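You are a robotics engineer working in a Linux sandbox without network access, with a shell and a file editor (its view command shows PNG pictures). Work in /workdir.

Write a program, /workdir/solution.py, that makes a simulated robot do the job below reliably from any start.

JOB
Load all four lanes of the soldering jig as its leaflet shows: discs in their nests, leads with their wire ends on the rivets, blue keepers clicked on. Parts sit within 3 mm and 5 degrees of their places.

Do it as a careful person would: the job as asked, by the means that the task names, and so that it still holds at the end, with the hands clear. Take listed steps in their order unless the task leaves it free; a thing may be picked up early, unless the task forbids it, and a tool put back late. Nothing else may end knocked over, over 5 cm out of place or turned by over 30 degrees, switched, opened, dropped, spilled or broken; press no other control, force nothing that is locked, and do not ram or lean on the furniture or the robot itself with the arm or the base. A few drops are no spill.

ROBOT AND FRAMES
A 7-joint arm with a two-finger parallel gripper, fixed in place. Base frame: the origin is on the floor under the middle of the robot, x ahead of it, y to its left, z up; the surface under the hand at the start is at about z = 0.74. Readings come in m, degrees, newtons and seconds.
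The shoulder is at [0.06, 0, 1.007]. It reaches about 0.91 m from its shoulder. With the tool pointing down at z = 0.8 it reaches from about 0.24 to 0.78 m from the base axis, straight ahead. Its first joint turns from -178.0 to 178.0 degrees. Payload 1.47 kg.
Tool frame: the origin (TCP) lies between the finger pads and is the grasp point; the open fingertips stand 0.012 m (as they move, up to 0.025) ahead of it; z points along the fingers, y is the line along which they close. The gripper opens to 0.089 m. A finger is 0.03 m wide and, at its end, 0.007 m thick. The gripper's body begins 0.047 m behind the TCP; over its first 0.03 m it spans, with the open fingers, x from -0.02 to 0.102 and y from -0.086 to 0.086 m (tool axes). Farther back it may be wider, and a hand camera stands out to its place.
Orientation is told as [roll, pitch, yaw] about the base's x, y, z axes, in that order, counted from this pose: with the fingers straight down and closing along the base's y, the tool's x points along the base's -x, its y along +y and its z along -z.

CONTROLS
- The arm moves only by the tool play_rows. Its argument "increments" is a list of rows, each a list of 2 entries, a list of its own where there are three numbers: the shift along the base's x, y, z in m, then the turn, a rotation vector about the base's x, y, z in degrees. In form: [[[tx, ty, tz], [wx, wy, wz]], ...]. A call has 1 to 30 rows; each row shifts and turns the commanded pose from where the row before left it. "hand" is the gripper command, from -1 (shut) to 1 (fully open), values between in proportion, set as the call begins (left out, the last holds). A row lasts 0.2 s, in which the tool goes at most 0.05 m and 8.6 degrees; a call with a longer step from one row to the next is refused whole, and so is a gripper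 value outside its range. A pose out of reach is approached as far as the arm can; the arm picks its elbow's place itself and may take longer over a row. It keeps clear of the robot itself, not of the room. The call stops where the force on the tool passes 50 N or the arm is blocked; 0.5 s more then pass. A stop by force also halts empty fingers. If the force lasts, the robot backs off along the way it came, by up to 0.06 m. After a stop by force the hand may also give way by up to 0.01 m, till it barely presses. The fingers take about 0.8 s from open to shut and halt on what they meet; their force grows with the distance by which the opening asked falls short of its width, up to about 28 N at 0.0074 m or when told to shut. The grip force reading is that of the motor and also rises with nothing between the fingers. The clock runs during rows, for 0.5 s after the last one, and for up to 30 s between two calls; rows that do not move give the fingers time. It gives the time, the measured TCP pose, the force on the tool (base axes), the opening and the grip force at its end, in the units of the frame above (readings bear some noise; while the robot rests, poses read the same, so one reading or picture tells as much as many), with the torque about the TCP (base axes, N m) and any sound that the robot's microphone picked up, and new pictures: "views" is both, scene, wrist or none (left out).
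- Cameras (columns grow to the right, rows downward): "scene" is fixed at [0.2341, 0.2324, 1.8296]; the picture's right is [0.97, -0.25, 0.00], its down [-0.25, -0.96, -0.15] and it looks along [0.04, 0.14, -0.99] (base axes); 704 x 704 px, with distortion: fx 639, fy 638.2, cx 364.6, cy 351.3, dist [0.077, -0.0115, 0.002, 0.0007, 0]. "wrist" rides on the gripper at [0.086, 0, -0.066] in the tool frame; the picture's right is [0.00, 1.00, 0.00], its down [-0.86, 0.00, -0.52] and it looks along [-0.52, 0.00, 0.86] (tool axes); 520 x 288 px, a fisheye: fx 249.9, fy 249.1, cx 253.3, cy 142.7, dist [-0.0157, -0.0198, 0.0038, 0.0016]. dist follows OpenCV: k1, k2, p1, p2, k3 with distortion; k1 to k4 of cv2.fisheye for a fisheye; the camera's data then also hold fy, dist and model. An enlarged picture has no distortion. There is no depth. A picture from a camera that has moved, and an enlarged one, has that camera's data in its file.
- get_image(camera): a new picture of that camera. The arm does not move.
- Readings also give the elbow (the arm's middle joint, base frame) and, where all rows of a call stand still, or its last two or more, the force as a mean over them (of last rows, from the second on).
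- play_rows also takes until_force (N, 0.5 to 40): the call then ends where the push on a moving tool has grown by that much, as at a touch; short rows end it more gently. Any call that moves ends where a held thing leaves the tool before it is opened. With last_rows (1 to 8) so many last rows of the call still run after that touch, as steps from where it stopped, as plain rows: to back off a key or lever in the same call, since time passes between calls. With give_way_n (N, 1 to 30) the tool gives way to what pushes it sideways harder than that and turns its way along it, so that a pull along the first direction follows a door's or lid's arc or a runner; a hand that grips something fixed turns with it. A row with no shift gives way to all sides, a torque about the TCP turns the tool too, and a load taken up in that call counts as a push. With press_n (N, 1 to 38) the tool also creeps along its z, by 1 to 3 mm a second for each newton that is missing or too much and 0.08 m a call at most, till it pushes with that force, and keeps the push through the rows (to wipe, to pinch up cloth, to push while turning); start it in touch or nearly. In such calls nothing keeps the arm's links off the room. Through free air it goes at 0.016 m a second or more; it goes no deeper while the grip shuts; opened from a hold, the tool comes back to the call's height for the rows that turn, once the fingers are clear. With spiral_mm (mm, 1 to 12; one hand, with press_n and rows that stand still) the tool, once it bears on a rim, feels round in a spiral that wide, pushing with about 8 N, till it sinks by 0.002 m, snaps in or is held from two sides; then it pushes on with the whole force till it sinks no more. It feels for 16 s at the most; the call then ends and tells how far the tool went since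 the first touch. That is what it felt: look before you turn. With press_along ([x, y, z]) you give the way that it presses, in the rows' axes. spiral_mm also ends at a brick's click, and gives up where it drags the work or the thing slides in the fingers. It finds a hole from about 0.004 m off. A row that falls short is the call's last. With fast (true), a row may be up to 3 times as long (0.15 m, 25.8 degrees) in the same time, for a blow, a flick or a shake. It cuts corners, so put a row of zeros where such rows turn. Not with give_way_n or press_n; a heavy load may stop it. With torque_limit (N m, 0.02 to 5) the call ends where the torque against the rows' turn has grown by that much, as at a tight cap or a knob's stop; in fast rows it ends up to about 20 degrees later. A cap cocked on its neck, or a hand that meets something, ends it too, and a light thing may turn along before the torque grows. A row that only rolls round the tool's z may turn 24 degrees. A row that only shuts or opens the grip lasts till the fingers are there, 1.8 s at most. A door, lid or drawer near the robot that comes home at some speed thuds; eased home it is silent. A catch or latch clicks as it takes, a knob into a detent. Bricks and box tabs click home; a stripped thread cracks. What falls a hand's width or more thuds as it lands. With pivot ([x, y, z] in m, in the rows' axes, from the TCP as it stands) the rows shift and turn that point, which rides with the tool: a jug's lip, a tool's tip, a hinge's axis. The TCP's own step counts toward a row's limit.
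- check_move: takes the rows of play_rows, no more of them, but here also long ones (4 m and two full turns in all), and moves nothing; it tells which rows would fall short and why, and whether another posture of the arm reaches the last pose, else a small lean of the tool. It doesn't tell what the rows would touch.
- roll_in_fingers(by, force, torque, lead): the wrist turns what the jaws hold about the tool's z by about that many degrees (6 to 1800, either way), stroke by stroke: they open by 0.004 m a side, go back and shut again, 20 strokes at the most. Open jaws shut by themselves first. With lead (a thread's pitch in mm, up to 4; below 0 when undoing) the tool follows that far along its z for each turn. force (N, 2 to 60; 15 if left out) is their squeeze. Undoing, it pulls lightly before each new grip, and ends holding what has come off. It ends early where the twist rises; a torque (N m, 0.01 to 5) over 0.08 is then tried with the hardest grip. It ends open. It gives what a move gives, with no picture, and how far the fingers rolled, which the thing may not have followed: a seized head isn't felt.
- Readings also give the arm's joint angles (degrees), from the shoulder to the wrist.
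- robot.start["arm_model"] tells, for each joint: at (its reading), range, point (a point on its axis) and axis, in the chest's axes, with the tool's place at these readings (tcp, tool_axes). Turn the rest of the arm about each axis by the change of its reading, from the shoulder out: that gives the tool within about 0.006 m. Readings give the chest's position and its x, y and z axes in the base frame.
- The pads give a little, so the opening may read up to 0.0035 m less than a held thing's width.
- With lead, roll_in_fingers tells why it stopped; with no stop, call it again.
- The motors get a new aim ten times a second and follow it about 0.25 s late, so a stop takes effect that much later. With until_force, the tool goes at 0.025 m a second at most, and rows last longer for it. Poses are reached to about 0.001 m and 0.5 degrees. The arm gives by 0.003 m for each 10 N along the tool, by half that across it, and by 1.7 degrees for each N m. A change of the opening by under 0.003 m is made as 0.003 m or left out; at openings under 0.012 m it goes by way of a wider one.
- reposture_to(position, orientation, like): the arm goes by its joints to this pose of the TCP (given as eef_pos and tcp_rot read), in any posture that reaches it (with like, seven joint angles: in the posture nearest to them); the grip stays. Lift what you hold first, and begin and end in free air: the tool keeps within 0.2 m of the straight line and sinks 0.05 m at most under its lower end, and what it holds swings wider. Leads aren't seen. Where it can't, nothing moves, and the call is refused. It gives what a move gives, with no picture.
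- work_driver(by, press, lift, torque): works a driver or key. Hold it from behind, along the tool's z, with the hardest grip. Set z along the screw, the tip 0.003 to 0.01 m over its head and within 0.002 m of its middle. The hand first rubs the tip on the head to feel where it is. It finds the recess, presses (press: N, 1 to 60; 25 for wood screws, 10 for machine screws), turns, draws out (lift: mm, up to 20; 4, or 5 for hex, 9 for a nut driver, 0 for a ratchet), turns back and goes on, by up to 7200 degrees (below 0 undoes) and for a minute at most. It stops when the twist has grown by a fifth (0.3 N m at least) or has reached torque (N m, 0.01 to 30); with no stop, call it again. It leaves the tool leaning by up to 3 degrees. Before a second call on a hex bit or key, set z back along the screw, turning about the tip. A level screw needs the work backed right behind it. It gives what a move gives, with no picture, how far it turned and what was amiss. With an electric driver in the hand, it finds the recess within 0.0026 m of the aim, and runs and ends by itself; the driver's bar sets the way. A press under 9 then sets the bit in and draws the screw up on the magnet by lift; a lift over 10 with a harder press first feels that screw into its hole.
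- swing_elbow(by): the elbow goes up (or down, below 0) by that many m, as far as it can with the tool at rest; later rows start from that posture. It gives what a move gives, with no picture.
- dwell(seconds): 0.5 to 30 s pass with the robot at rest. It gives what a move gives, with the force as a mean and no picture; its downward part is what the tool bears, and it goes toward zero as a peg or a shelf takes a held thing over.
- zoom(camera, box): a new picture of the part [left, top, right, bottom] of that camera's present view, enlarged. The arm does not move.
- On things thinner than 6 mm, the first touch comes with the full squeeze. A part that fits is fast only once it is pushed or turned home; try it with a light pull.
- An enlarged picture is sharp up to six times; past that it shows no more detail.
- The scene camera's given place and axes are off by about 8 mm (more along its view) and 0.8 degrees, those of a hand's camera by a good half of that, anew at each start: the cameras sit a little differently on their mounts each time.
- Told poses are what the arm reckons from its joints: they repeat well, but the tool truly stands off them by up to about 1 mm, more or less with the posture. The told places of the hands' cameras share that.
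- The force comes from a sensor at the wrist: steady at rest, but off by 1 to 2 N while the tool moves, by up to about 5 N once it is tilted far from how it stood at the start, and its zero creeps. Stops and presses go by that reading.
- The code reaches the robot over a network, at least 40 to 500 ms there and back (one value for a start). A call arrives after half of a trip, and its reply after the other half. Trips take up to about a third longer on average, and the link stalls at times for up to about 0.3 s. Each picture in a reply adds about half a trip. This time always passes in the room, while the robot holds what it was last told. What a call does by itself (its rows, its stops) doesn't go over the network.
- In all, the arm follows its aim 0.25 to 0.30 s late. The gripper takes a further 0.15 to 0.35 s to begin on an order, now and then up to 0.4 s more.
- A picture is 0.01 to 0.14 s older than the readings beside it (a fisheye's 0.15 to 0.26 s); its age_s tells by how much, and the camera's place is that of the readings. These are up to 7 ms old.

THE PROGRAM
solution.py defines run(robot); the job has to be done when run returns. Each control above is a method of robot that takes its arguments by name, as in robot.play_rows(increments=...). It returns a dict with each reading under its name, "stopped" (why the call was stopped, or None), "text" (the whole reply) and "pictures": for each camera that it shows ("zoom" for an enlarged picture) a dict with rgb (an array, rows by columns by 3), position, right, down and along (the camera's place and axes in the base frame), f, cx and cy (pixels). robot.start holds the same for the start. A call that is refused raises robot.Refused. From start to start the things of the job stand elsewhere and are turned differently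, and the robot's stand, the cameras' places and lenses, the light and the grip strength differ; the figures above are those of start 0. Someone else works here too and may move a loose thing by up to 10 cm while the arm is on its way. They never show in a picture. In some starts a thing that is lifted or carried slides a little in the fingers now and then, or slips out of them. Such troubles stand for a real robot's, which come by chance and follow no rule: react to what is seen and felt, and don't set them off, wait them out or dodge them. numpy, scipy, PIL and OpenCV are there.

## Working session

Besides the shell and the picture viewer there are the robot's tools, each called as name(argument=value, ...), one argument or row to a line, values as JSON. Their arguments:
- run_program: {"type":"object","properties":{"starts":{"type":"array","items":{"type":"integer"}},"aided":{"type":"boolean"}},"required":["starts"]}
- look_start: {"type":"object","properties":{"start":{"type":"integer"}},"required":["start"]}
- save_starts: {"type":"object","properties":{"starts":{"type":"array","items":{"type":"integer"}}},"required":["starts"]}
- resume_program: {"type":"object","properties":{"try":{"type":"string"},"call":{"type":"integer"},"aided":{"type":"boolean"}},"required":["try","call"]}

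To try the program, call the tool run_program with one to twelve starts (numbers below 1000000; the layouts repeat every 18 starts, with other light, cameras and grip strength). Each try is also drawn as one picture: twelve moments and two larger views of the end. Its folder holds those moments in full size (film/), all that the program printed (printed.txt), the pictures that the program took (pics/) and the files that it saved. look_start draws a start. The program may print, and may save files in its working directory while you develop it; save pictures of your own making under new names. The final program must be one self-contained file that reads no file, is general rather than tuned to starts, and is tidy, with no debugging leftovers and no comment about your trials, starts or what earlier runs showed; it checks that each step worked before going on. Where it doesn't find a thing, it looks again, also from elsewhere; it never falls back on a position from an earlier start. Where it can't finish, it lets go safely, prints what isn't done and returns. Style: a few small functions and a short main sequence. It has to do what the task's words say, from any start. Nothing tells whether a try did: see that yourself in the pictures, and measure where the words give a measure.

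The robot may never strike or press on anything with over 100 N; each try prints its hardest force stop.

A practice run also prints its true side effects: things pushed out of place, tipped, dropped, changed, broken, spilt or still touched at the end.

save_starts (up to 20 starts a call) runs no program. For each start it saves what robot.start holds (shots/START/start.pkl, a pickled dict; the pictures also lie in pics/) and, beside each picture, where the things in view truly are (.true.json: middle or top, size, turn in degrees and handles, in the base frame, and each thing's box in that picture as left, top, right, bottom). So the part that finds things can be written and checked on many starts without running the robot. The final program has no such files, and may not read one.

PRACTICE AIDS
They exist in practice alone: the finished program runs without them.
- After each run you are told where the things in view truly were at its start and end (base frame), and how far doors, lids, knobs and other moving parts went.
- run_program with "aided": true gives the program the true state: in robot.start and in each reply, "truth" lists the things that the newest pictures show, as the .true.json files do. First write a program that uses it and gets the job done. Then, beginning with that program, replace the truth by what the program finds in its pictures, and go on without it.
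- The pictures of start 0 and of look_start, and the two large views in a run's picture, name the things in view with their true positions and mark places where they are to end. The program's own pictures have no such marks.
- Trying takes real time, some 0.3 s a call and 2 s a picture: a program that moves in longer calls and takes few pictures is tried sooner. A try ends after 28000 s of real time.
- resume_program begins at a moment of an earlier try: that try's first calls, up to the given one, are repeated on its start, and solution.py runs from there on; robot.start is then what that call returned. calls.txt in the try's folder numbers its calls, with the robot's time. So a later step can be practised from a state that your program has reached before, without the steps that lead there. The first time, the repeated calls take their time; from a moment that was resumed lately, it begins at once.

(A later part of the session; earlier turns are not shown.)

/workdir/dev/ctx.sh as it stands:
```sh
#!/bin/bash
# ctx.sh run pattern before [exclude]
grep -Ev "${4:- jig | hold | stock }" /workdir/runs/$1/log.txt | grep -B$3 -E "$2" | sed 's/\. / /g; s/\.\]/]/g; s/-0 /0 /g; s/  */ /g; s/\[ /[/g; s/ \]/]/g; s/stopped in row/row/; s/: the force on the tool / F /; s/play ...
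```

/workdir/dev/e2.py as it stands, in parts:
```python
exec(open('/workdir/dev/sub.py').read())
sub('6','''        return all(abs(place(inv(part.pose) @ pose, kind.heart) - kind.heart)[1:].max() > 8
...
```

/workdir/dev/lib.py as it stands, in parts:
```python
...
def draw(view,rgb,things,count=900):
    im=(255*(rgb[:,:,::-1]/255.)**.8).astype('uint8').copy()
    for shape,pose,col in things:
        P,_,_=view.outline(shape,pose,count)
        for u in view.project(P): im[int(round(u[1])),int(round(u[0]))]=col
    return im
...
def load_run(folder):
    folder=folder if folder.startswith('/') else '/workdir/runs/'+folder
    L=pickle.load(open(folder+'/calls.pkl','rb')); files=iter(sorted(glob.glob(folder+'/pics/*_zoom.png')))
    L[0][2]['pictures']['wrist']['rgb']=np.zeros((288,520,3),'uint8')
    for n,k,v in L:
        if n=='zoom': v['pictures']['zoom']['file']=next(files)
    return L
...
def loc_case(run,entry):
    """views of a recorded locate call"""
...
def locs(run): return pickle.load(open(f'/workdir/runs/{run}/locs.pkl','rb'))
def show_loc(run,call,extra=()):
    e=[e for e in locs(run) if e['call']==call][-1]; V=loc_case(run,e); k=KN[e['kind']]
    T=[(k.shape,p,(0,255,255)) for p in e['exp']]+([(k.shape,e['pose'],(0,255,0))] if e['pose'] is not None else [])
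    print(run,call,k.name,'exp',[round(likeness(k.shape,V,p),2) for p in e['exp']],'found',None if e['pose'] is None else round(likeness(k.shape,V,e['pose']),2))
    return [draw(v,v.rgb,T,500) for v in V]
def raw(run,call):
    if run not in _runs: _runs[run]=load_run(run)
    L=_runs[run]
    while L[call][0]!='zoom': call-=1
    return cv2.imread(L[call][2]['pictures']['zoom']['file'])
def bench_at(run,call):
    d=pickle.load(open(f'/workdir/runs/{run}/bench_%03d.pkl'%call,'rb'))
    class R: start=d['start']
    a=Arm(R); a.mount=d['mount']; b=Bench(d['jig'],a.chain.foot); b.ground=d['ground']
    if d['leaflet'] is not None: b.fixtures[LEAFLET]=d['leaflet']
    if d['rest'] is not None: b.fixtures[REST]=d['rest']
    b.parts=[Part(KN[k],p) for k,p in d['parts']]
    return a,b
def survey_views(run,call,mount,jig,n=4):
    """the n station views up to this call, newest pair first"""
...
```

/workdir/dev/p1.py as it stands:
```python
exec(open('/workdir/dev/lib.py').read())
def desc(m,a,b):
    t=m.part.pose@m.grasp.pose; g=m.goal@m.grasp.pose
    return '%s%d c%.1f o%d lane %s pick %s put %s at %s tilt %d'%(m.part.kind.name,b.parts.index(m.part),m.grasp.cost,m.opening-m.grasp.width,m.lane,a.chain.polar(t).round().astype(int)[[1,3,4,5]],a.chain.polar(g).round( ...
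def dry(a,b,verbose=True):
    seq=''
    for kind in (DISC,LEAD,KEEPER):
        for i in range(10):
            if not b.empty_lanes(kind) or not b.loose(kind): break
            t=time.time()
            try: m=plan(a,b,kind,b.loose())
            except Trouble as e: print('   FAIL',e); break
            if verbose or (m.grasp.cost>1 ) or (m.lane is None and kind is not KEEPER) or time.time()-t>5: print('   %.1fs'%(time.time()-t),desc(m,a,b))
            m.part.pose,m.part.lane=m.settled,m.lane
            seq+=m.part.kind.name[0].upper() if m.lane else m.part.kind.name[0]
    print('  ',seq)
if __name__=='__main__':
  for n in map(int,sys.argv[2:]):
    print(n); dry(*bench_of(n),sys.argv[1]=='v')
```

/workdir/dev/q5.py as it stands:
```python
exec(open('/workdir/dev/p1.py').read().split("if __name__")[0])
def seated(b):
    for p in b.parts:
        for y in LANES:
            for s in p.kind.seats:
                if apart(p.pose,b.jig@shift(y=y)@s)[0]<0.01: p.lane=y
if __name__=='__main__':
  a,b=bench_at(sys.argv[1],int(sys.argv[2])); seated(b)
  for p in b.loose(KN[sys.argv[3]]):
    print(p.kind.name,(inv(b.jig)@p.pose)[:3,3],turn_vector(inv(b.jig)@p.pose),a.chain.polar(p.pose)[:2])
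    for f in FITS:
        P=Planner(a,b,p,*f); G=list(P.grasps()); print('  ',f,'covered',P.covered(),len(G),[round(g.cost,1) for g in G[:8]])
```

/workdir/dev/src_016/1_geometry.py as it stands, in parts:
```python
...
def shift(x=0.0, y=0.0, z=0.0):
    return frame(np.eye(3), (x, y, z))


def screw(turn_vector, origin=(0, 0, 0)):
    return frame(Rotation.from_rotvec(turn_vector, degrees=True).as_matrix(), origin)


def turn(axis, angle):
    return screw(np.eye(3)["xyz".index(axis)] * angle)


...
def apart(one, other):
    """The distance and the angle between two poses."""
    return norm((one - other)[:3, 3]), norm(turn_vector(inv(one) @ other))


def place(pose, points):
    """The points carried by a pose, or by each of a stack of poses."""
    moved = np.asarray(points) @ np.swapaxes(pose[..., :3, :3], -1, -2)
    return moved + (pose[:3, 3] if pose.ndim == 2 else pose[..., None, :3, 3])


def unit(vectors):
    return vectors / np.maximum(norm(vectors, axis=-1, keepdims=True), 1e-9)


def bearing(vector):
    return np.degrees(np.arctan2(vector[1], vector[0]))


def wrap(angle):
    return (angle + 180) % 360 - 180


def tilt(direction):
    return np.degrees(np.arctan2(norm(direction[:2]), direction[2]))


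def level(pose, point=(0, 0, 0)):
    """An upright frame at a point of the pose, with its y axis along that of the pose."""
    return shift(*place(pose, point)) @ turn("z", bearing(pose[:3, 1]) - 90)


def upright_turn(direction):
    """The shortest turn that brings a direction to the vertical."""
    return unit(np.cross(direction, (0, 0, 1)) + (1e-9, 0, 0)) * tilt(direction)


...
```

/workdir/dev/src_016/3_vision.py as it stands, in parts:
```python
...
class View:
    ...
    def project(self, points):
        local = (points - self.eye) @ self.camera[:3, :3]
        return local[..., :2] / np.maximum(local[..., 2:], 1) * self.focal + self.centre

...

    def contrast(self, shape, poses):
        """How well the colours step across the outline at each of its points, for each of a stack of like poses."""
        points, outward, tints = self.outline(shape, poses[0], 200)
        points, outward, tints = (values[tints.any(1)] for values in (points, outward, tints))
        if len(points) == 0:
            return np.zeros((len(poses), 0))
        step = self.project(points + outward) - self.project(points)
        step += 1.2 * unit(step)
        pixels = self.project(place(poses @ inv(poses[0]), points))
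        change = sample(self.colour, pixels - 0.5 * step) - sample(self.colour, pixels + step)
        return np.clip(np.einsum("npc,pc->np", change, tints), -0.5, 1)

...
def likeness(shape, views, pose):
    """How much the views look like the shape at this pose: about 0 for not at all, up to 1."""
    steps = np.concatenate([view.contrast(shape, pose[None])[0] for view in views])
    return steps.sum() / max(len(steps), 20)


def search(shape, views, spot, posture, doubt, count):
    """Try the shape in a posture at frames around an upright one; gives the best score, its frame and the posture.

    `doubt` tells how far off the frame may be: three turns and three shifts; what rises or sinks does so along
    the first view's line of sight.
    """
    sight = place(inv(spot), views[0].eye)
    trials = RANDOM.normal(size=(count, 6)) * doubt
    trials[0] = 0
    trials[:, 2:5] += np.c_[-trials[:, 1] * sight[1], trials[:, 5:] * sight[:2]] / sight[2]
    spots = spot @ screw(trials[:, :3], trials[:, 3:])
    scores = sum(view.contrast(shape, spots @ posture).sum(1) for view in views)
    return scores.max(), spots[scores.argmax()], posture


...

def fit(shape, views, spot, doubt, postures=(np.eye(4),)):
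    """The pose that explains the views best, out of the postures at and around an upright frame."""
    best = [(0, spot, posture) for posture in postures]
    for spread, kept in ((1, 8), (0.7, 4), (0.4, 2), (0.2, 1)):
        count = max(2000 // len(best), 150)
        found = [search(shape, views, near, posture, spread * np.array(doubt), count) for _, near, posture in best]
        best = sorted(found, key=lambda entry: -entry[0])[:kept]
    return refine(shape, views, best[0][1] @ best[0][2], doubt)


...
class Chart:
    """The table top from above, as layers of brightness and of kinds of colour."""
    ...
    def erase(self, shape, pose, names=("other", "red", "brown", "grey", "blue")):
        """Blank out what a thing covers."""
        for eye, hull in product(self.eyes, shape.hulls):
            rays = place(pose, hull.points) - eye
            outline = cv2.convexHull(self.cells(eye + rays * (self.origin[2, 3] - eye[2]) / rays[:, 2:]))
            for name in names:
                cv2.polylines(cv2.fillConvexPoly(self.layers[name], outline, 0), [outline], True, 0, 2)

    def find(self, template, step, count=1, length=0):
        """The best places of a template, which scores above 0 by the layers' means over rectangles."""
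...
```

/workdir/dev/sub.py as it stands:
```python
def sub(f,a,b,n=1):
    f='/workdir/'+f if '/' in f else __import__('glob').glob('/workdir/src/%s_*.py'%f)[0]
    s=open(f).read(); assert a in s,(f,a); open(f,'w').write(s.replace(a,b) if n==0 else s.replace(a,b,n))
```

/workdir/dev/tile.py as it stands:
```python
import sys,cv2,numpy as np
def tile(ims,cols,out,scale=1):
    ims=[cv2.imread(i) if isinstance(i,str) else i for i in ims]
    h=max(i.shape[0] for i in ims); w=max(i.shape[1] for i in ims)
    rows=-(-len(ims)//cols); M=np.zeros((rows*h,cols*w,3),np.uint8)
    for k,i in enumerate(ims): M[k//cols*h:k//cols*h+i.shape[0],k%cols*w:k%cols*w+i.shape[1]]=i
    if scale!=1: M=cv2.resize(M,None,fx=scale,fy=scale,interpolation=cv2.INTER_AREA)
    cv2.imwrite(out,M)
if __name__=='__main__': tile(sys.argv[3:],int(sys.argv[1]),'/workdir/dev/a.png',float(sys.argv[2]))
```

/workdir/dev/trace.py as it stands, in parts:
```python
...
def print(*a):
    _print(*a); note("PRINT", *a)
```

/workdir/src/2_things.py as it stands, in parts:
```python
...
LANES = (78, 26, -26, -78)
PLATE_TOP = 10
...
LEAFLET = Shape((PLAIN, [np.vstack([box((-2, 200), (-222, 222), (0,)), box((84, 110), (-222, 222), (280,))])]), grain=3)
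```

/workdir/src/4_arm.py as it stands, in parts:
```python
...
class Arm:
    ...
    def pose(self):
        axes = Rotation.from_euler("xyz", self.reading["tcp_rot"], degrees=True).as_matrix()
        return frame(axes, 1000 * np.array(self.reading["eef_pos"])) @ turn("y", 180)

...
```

run_program(
  starts=[48,45,38,51],
  aided=true,
)

```text
start 48: the program ran to its end; ended at 457 s after 229 calls; force stops 0; side effects: none; picture: runs/018_start48/film.png
truly, at the start (base frame, m): black holder disc middle [0.325, -0.307, 0.751], turned -90.0 degrees; straight holder lead middle [0.465, 0.244, 0.766], turned -81.0 degrees; black holder disc middle [0.597, -0.247, 0.751], turned -82.0 degrees; straight holder lead middle [0.471, 0.203, 0.766], turned -81.0 degrees; black holder disc middle [0.387, -0.353, 0.751], turned -149.0 degrees; straight holder lead middle [0.477, 0.161, 0.766], turned -81.0 degrees; black holder disc middle [0.538, -0.356, 0.751], turned -75.0 degrees; straight holder lead middle [0.481, 0.067, 0.749], turned 106.0 degrees; blue keeper middle [0.542, -0.294, 0.747], turned 21.0 degrees; blue keeper middle [0.658, -0.087, 0.747], turned 96.0 degrees; blue keeper middle [0.39, -0.243, 0.747], turned 11.0 degrees; blue keeper middle [0.648, -0.276, 0.747], turned 14.0 degrees
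truly, at the end (base frame, m): black holder disc middle [0.61, -0.069, 0.773], turned 180.0 degrees; straight holder lead middle [0.465, 0.244, 0.766], turned -81.0 degrees; black holder disc middle [0.598, -0.247, 0.751], turned -84.0 degrees; straight holder lead middle [0.471, 0.203, 0.766], turned -81.0 degrees; black holder disc middle [0.57, -0.244, 0.746], turned 139.0 degrees; straight holder lead middle [0.477, 0.161, 0.766], turned -81.0 degrees; black holder disc middle [0.611, -0.017, 0.773], turned 180.0 degrees; straight holder lead middle [0.481, 0.067, 0.749], turned 106.0 degrees; blue keeper middle [0.542, -0.294, 0.747], turned 21.0 degrees; blue keeper middle [0.658, -0.087, 0.747], turned 96.0 degrees; blue keeper middle [0.39, -0.243, 0.747], turned 11.0 degrees; blue keeper middle [0.648, -0.276, 0.747], turned 14.0 degrees; leaflet middle [0.827, -0.084, 0.873], turned -89.0 degrees
Setback: the disc slipped out of the fingers.
Setback: the disc is not where it was.
Setback: the disc is not where it was.
Setback: the disc is not where it was.
Setback: the disc is not where it was.
Setback: the disc is not where it was.
Setback: the disc is not where it was.
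Setback: the disc is not where it was.
Not loaded: 2 disc(s), 4 lead(s), 4 keeper(s).
tilts {'disc': [0, 0, 143, 0], 'lead': [0, 0, 0, 40], 'keeper': [90, 90, 90, 90]}
sim 457 cpu 213 calls 230 pics 73

start 45: the program ran to its end; ended at 1075 s after 541 calls; force stops 0; side effects: none; picture: runs/018_start45/film.png
truly, at the start (base frame, m): black holder disc middle [0.588, 0.231, 0.751], turned -67.0 degrees; straight holder lead middle [0.395, 0.471, 0.765], turned -23.0 degrees; black holder disc middle [0.574, 0.296, 0.751], turned -128.0 degrees; straight holder lead middle [0.145, 0.657, 0.747], turned 138.0 degrees; black holder disc middle [0.673, 0.37, 0.751], turned 117.0 degrees; straight holder lead middle [0.227, 0.531, 0.766], turned -40.0 degrees; black holder disc middle [0.626, 0.341, 0.751], turned 62.0 degrees; straight holder lead middle [0.259, 0.504, 0.766], turned -40.0 degrees; blue keeper middle [0.455, 0.261, 0.747], turned -143.0 degrees; blue keeper middle [0.679, 0.293, 0.747], turned 11.0 degrees; blue keeper middle [0.44, 0.156, 0.747], turned -180.0 degrees; blue keeper middle [0.484, 0.215, 0.747], turned -30.0 degrees
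truly, at the end (base frame, m): black holder disc middle [0.481, 0.525, 0.773], turned -134.0 degrees; straight holder lead middle [0.33, 0.448, 0.77], turned -45.0 degrees; black holder disc middle [0.554, 0.451, 0.773], turned -136.0 degrees; straight holder lead middle [0.44, 0.337, 0.77], turned -45.0 degrees; black holder disc middle [0.444, 0.562, 0.773], turned -135.0 degrees; straight holder lead middle [0.366, 0.41, 0.77], turned -45.0 degrees; black holder disc middle [0.517, 0.488, 0.773], turned -135.0 degrees; straight holder lead middle [0.403, 0.374, 0.77], turned -45.0 degrees; blue keeper middle [0.491, 0.388, 0.785], turned 135.0 degrees; blue keeper middle [0.381, 0.499, 0.785], turned 135.0 degrees; blue keeper middle [0.455, 0.425, 0.785], turned 135.0 degrees; blue keeper middle [0.418, 0.462, 0.785], turned 135.0 degrees
Setback: the fingers did not shut squarely on the disc.
All four lanes are loaded.
tilts {'disc': [0, 0, 0, 0], 'lead': [0, 0, 0, 0], 'keeper': [0, 0, 0, 0]}
sim 1068 cpu 99 calls 542 pics 101

start 38: the program ran to its end; ended at 1031 s after 497 calls; force stops 0; side effects: none; picture: runs/018_start38/film.png
truly, at the start (base frame, m): black holder disc middle [0.713, 0.261, 0.751], turned -62.0 degrees; straight holder lead middle [0.14, 0.551, 0.747], turned 136.0 degrees; black holder disc middle [0.49, 0.038, 0.751], turned 68.0 degrees; straight holder lead middle [0.203, 0.508, 0.766], turned -45.0 degrees; black holder disc middle [0.65, 0.242, 0.751], turned -86.0 degrees; straight holder lead middle [0.232, 0.478, 0.766], turned -45.0 degrees; black holder disc middle [0.346, 0.104, 0.751], turned 67.0 degrees; straight holder lead middle [0.33, 0.424, 0.757], turned 151.0 degrees; blue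 keeper middle [0.553, 0.098, 0.747], turned 162.0 degrees; blue keeper middle [0.462, 0.081, 0.747], turned 63.0 degrees; blue keeper middle [0.278, 0.164, 0.747], turned 48.0 degrees; blue keeper middle [0.442, 0.157, 0.747], turned 151.0 degrees; lead rest middle [0.193, 0.468, 0.754], turned -45.0 degrees; leaflet middle [0.557, 0.632, 0.873], turned -47.0 degrees
truly, at the end (base frame, m): black holder disc middle [0.554, 0.381, 0.773], turned -136.0 degrees; straight holder lead middle [0.33, 0.376, 0.77], turned -45.0 degrees; black holder disc middle [0.517, 0.417, 0.773], turned -132.0 degrees; straight holder lead middle [0.404, 0.303, 0.77], turned -45.0 degrees; black holder disc middle [0.444, 0.491, 0.773], turned -135.0 degrees; straight holder lead middle [0.441, 0.266, 0.77], turned -45.0 degrees; black holder disc middle [0.481, 0.454, 0.773], turned -136.0 degrees; straight holder lead middle [0.472, 0.361, 0.776], turned -127.0 degrees; blue keeper middle [0.553, 0.098, 0.747], turned 162.0 degrees; blue keeper middle [0.462, 0.081, 0.747], turned 63.0 degrees; blue keeper middle [0.278, 0.164, 0.747], turned 48.0 degrees; blue keeper middle [0.442, 0.157, 0.747], turned 151.0 degrees; lead rest middle [0.193, 0.468, 0.754], turned -45.0 degrees
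Setback: the lead slipped out of the fingers.
Setback: the lead is not where it was.
Setback: no lead can be taken to a lane.
Setback: no lead can be taken to a lane.
Setback: no lead can be taken to a lane.
Setback: no lead can be taken to a lane.
Setback: no lead can be taken to a lane.
Setback: no lead can be taken to a lane.
Setback: no lead can be taken to a lane.
Not loaded: 1 lead(s), 4 keeper(s).
tilts {'disc': [0, 0, 0, 0], 'lead': [0, 0, 0, 94], 'keeper': [90, 90, 90, 90]}
sim 1031 cpu 499 calls 498 pics 152

start 51: the program ran to its end; ended at 908 s after 544 calls; force stops 0; side effects: none; picture: runs/018_start51/film.png
truly, at the start (base frame, m): black holder disc middle [0.721, 0.238, 0.751], turned 10.0 degrees; straight holder lead middle [0.294, 0.506, 0.766], turned -44.0 degrees; black holder disc middle [0.514, 0.064, 0.751], turned -45.0 degrees; straight holder lead middle [0.237, 0.552, 0.747], turned 142.0 degrees; black holder disc middle [0.621, 0.153, 0.751], turned -16.0 degrees; straight holder lead middle [0.355, 0.448, 0.766], turned -44.0 degrees; black holder disc middle [0.591, 0.054, 0.751], turned 119.0 degrees; straight holder lead middle [0.444, 0.433, 0.753], turned 150.0 degrees; blue keeper middle [0.752, 0.332, 0.747], turned -58.0 degrees; blue keeper middle [0.791, 0.253, 0.747], turned -49.0 degrees; blue keeper middle [0.701, 0.155, 0.747], turned -97.0 degrees; blue keeper middle [0.794, 0.166, 0.747], turned 161.0 degrees
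truly, at the end (base frame, m): black holder disc middle [0.55, 0.455, 0.773], turned -136.0 degrees; straight holder lead middle [0.546, 0.23, 0.77], turned -45.0 degrees; black holder disc middle [0.624, 0.382, 0.773], turned -136.0 degrees; straight holder lead middle [0.51, 0.268, 0.77], turned -45.0 degrees; black holder disc middle [0.587, 0.419, 0.773], turned -136.0 degrees; straight holder lead middle [0.473, 0.305, 0.77], turned -45.0 degrees; black holder disc middle [0.661, 0.345, 0.773], turned -136.0 degrees; straight holder lead middle [0.437, 0.342, 0.77], turned -45.0 degrees; blue keeper middle [0.487, 0.392, 0.785], turned 135.0 degrees; blue keeper middle [0.524, 0.356, 0.785], turned 135.0 degrees; blue keeper middle [0.598, 0.282, 0.785], turned 135.0 degrees; blue keeper middle [0.561, 0.319, 0.785], turned 135.0 degrees
All four lanes are loaded.
tilts {'disc': [0, 0, 0, 0], 'lead': [0, 0, 0, 0], 'keeper': [0, 0, 0, 0]}
sim 904 cpu 104 calls 545 pics 97
```

```bash
cd /workdir; dev/ctx.sh 018_start38 "slipped|not where" 2;  dev/ctx.sh 018_start48 "slipped|not where" 2 | head -12; python3 - <<'E'
exec(open('/workdir/dev/lib.py').read())
ims=[]
for r in ('018_start38','018_start48'):
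    E=[e for e in locs(r) if e['exp'] and e['pose'] is None]
    ims+=show_loc(r,E[0]['call']); 
    L=load_run(r); z=[i for i,c in enumerate(L) if c[0]=='zoom' and i>E[0]['call']]
    ims+=[raw(r,z[2]),raw(r,z[3])]
tile(ims,4,'/workdir/dev/a.png',0.72)
E
```

```text
 360.8 picked w 9.6 [-0.1 0 0.6] [0.3 -0.4 0]
 363.6 call 233  {} row 11: the held thing left t [0.5262, 0.3677, 0.8404] [-0.9, -0.3, 0.0]
 363.6 !! the lead slipped out of the fingers.
 427.2 SURVEY #259 LLlkkkkDDDD
 451.4 examine #265 lead none
 451.4 !! the lead is not where it was.
 111.2 picked w 28.1 [0 0 -0.3] [-0.2 0 0]
 114.7 call 64  {} row 14: the held thing left t [0.5591, -0.1939, 0.8307] [-0.6, -0.1, 0.5]
 114.7 !! the disc slipped out of the fingers.
--
 191.8 seat [-0.6 0.1 0.2] [0.1 -0.2 0]
 200.9 examine #111 disc none
 200.9 !! the disc is not where it was.
 212.1 SURVEY #121 llllkkkkDdDd
 231.3 examine #127 disc none
 231.3 !! the disc is not where it was.
 258.5 SURVEY #141 llllkkkkDdDd
 279.2 examine #148 disc none
018_start38 265 lead exp [np.float32(0.51)] found None
018_start48 111 disc exp [np.float32(0.24)] found None
```

View /workdir/dev/a.png

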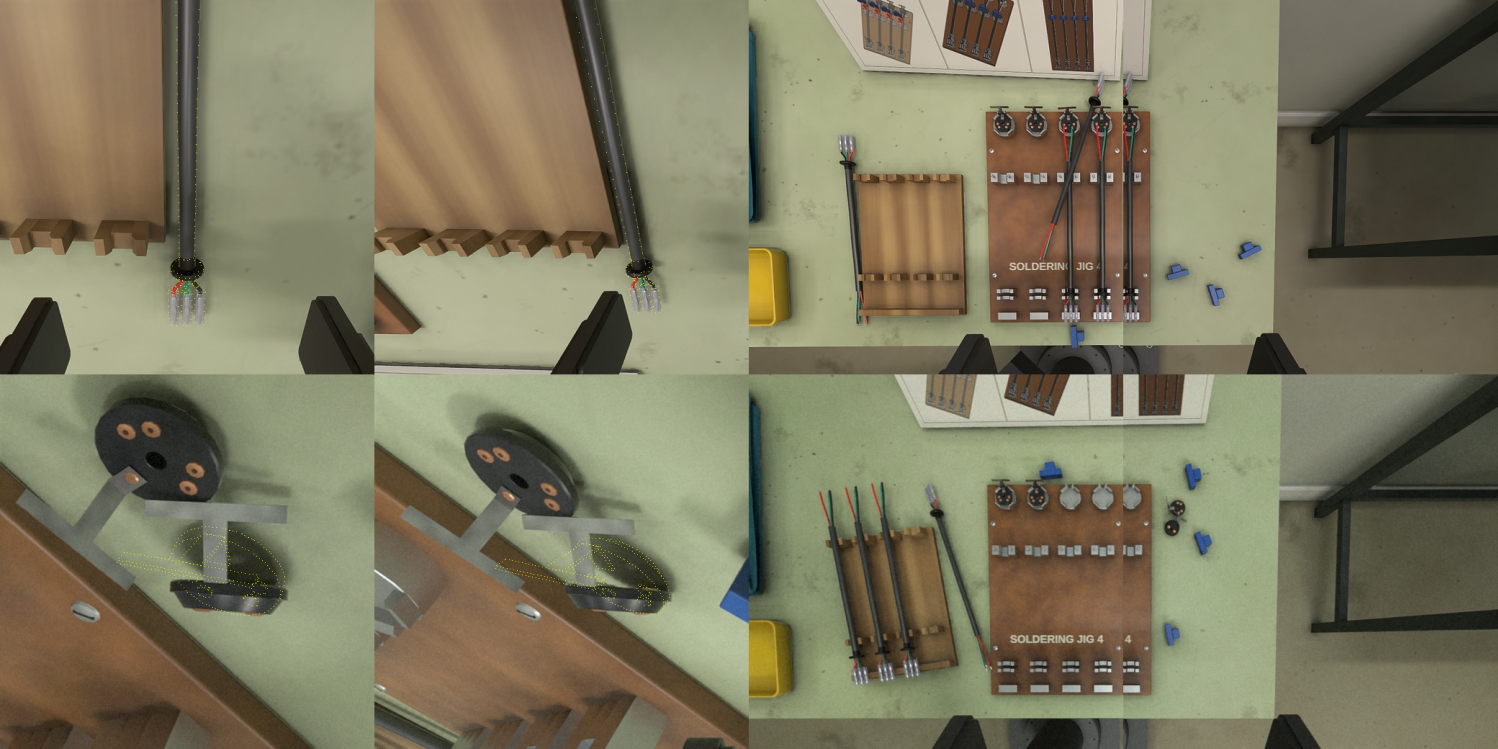

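```bash
cd /workdir; ls runs/018_start38 | grep bench | tr '\n' ' '; cat > dev/q9.py <<'E'
exec(open('/workdir/dev/q5.py').read().split("if __name__")[0])
r='018_start38'; L=load_run(r); a,b=bench_at(r,260); seated(b)
z=[i for i,c in enumerate(L) if c[0]=='zoom' and i>233]
V=survey_views(r,z[3],a.mount,b.jig)
b.parts=[p for p in b.parts if p.lane]
origin=b.jig@shift(z=PLATE_TOP)
chart=Chart(V,origin,[(LEAFLET,b.fixtures[LEAFLET])]); g0=chart.layers['grey'].copy()
for p in b.parts: chart.erase(p.kind.shape,p.pose)
t=[x for x in L[z[1]][2]['truth'] if 'holder lead' in x['name']] if isinstance(L[z[1]][2]['truth'],list) else L[z[1]][2]['truth']
print([( (inv(b.jig)@shift(*1000*np.array(x['centre'])))[:3,3].round(),x['yaw']+90-round(bearing(b.jig[:3,0])),x['tilt']) for x in t])
for s in chart.find(*LEAD.template):
    p=fit(LEAD.shape,V,s,LEAD.doubt,[shift(-105)]); print((inv(b.jig)@s)[:3,3].round(),round(bearing((inv(b.jig)@s)[:3,0])),likeness(LEAD.shape,V,p))
ims=[cv2.cvtColor(np.uint8(np.clip(x,0,1)*255)[120:440,100:420],cv2.COLOR_GRAY2BGR) for x in (g0,chart.layers['grey'],chart.layers['light']/3+.6)]
tile(ims,3,'/workdir/dev/a.png',1.3)
E
python3 dev/q9.py
```

```text
bench_024.pkl bench_165.pkl bench_260.pkl bench_292.pkl bench_366.pkl bench_392.pkl bench_418.pkl bench_444.pkl bench_470.pkl bench_496.pkl Traceback (most recent call last):
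  File "/workdir/dev/q9.py", line 1, in <module>
    exec(open('/workdir/dev/q5.py').read().split("if __name__")[0])
    ~~~~^^^^^^^^^^^^^^^^^^^^^^^^^^^^^^^^^^^^^^^^^^^^^^^^^^^^^^^^^^^
  File "<string>", line 1
    exec(open('/workdir/dev/p1.py').read().split("
                                                 ^
SyntaxError: unterminated string literal (detected at line 1)
```

View /workdir/dev/a.png

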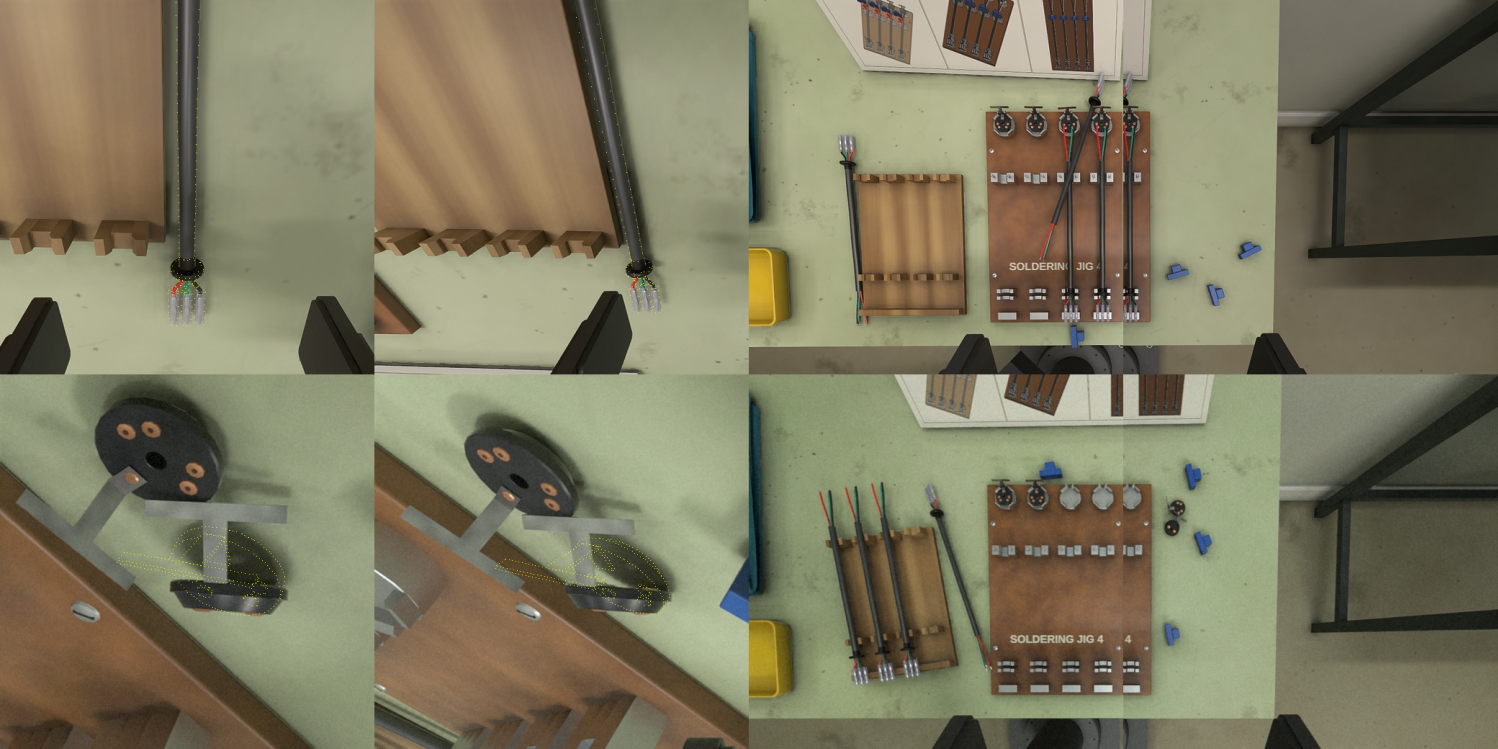

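```bash
cd /workdir; cat >> dev/lib.py <<'E'
def seated(b):
    for p in b.parts:
        for y in LANES:
            for s in p.kind.seats:
                if apart(p.pose,b.jig@shift(y=y)@s)[0]<0.01: p.lane=y
_bench_at=bench_at
def bench_at(run,call):
    a,b=_bench_at(run,call); seated(b); return a,b
def truths(v,b,name=''):
    t=v.get('truth') or []; t=t['things'] if isinstance(t,dict) else t
    return [(x['name'].split()[-1],place(inv(b.jig),1000*np.array(x['centre'])).round().astype(int).tolist(),int(wrap(x['yaw']-bearing(b.jig[:3,0]))),x['tilt']) for x in t if x['name'].endswith(name)]
E
sed -i '1s/.*/exec(open("\/workdir\/dev\/lib.py").read())/; /^t=\[x/d; s/^print(\[( (inv.*/print(truths(L[z[1]][2],b,"lead"))/' dev/q9.py; python3 dev/q9.py
```

```text
[('lead', [-84, 336, 7], 90, 2), ('lead', [-73, -26, 30], -90, 0), ('lead', [-73, -78, 30], -90, 0), ('lead', [16, -33, 37], -159, 97)]
[-74. 334.  10.] -178 0.6305910959873894
[ 24. -30.  10.] 160 0.27325884347128404
[ 6. 74. 10.] 90 0.07709626
```

View /workdir/dev/a.png

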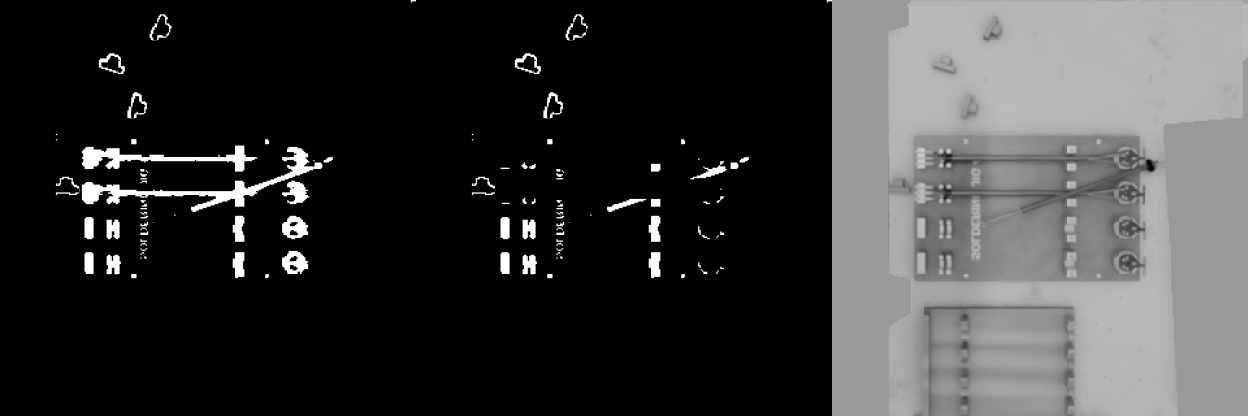

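```bash
cd /workdir; cp -r src dev/src_018; cat > dev/e3.py <<'E'
exec(open('/workdir/dev/sub.py').read())
sub('1','''    """An upright frame at a point of the pose, with its y axis along that of the pose."""
    return shift(*place(pose, point)) @ turn("z", bearing(pose[:3, 1]) - 90)
''','''    """An upright frame at a point of the pose, turned as the pose is when seen from above."""
    heading = bearing(pose[:3, 0]) if abs(pose[2, 0]) < 0.7 else bearing(pose[:3, 1]) - 90
    return shift(*place(pose, point)) @ turn("z", heading)
''')
sub('3','def contrast(self, shape, poses):','def contrast(self, shape, poses, stride=1):')
sub('3','''        step = self.project(points + outward) - self.project(points)
        step += 1.2 * unit(step)
''','''        step = self.project(points + stride * outward) - self.project(points)
        step += 1.2 * unit(step)
''')
sub('3','def search(shape, views, spot, posture, doubt, count):','def search(shape, views, spot, posture, doubt, count, stride):')
sub('3','view.contrast(shape, spots @ posture).sum(1)','view.contrast(shape, spots @ posture, stride).sum(1)')
sub('3','''    for spread, kept in ((1, 8), (0.7, 4), (0.4, 2), (0.2, 1)):
        count = max(2000 // len(best), 150)
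        found = [search(shape, views, near, posture, spread * np.array(doubt), count) for _, near, posture in best]
''','''    for spread, stride, kept in STAGES:
        count, reach = max(2000 // len(best), 150), spread * np.array(doubt)
        found = [search(shape, views, near, posture, reach, count, stride) for _, near, posture in best]
''')
sub('3','def fit(shape','STAGES = ((1, 1, 8), (0.7, 1, 4), (0.4, 1, 2), (0.2, 1, 1))\ndef fit(shape')
E
python3 dev/e3.py; cat > dev/q10.py <<'E'
exec(open('/workdir/dev/lib.py').read())
def ups(n): 
    z=np.linspace(1,-1,n); a=np.arange(n)*2.39996; return np.c_[np.sqrt(1-z*z)*np.cos(a),np.sqrt(1-z*z)*np.sin(a),z]
r='018_start48'; E=[e for e in locs(r) if e['exp'] and e['pose'] is None][:4]
a,b=bench_at(r,122); print(truths(load_run(r)[E[0]['call']][2],b,'disc'))
P=[turn('z',y)@screw(upright_turn(u))@shift(0,0,-4) for u in ups(40) for y in range(0,360,30)]
ims=[]
for ST in (((1,1,8),(0.7,1,4),(0.4,1,2),(0.2,1,1)),((1,3,30),(0.7,2,10),(0.4,1.3,4),(0.2,1,1)),((1,2,30),(0.7,1.5,10),(0.4,1,4),(0.2,1,1)),((1,1,30),(0.7,1,10),(0.4,1,4),(0.2,1,1))):
    STAGES=ST; out=[]
    for e in E:
        V=loc_case(r,e); t=time.time(); p=fit(DISC.shape,V,e['spot'],(9,9,9,3,3,8),P)
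        out.append('%.2f t%d %s %.0fs'%(likeness(DISC.shape,V,p),tilt(p[:3,2]),place(inv(b.jig)@p,(3,0,10)).round().astype(int),time.time()-t))
        if ST[0][1]==3: ims+=[draw(v,v.rgb,[(DISC.shape,p,(0,255,255))],700) for v in V]
    print(ST[0],out)
tile(ims,4,'/workdir/dev/a.png',0.55)
E
python3 dev/q10.py
```

```text
[('disc', [89, 26, 32], -179, 0), ('disc', [77, -152, 10], -83, 0), ('disc', [49, -149, 5], 139, 143), ('disc', [90, 78, 32], -179, 0)]
(1, 1, 8) ['0.36 t4 [  46 -145   10] 6s', '0.34 t32 [  40 -143   14] 7s', '0.37 t155 [  48 -147    1] 7s', '0.41 t150 [  48 -152    5] 7s']
(1, 3, 30) ['0.26 t18 [  43 -143    6] 7s', '0.48 t161 [  43 -148    3] 7s', '0.42 t159 [  49 -150    3] 7s', '0.44 t150 [  48 -149    3] 7s']
(1, 2, 30) ['0.30 t13 [  44 -140    7] 7s', '0.49 t161 [  44 -147    3] 7s', '0.40 t157 [  47 -148    2] 7s', '0.53 t148 [  44 -146    2] 7s']
(1, 1, 30) ['0.40 t5 [  46 -142    9] 4s', '0.47 t160 [  45 -146    3] 4s', '0.41 t159 [  49 -150    3] 4s', '0.56 t149 [  44 -146    2] 4s']
```

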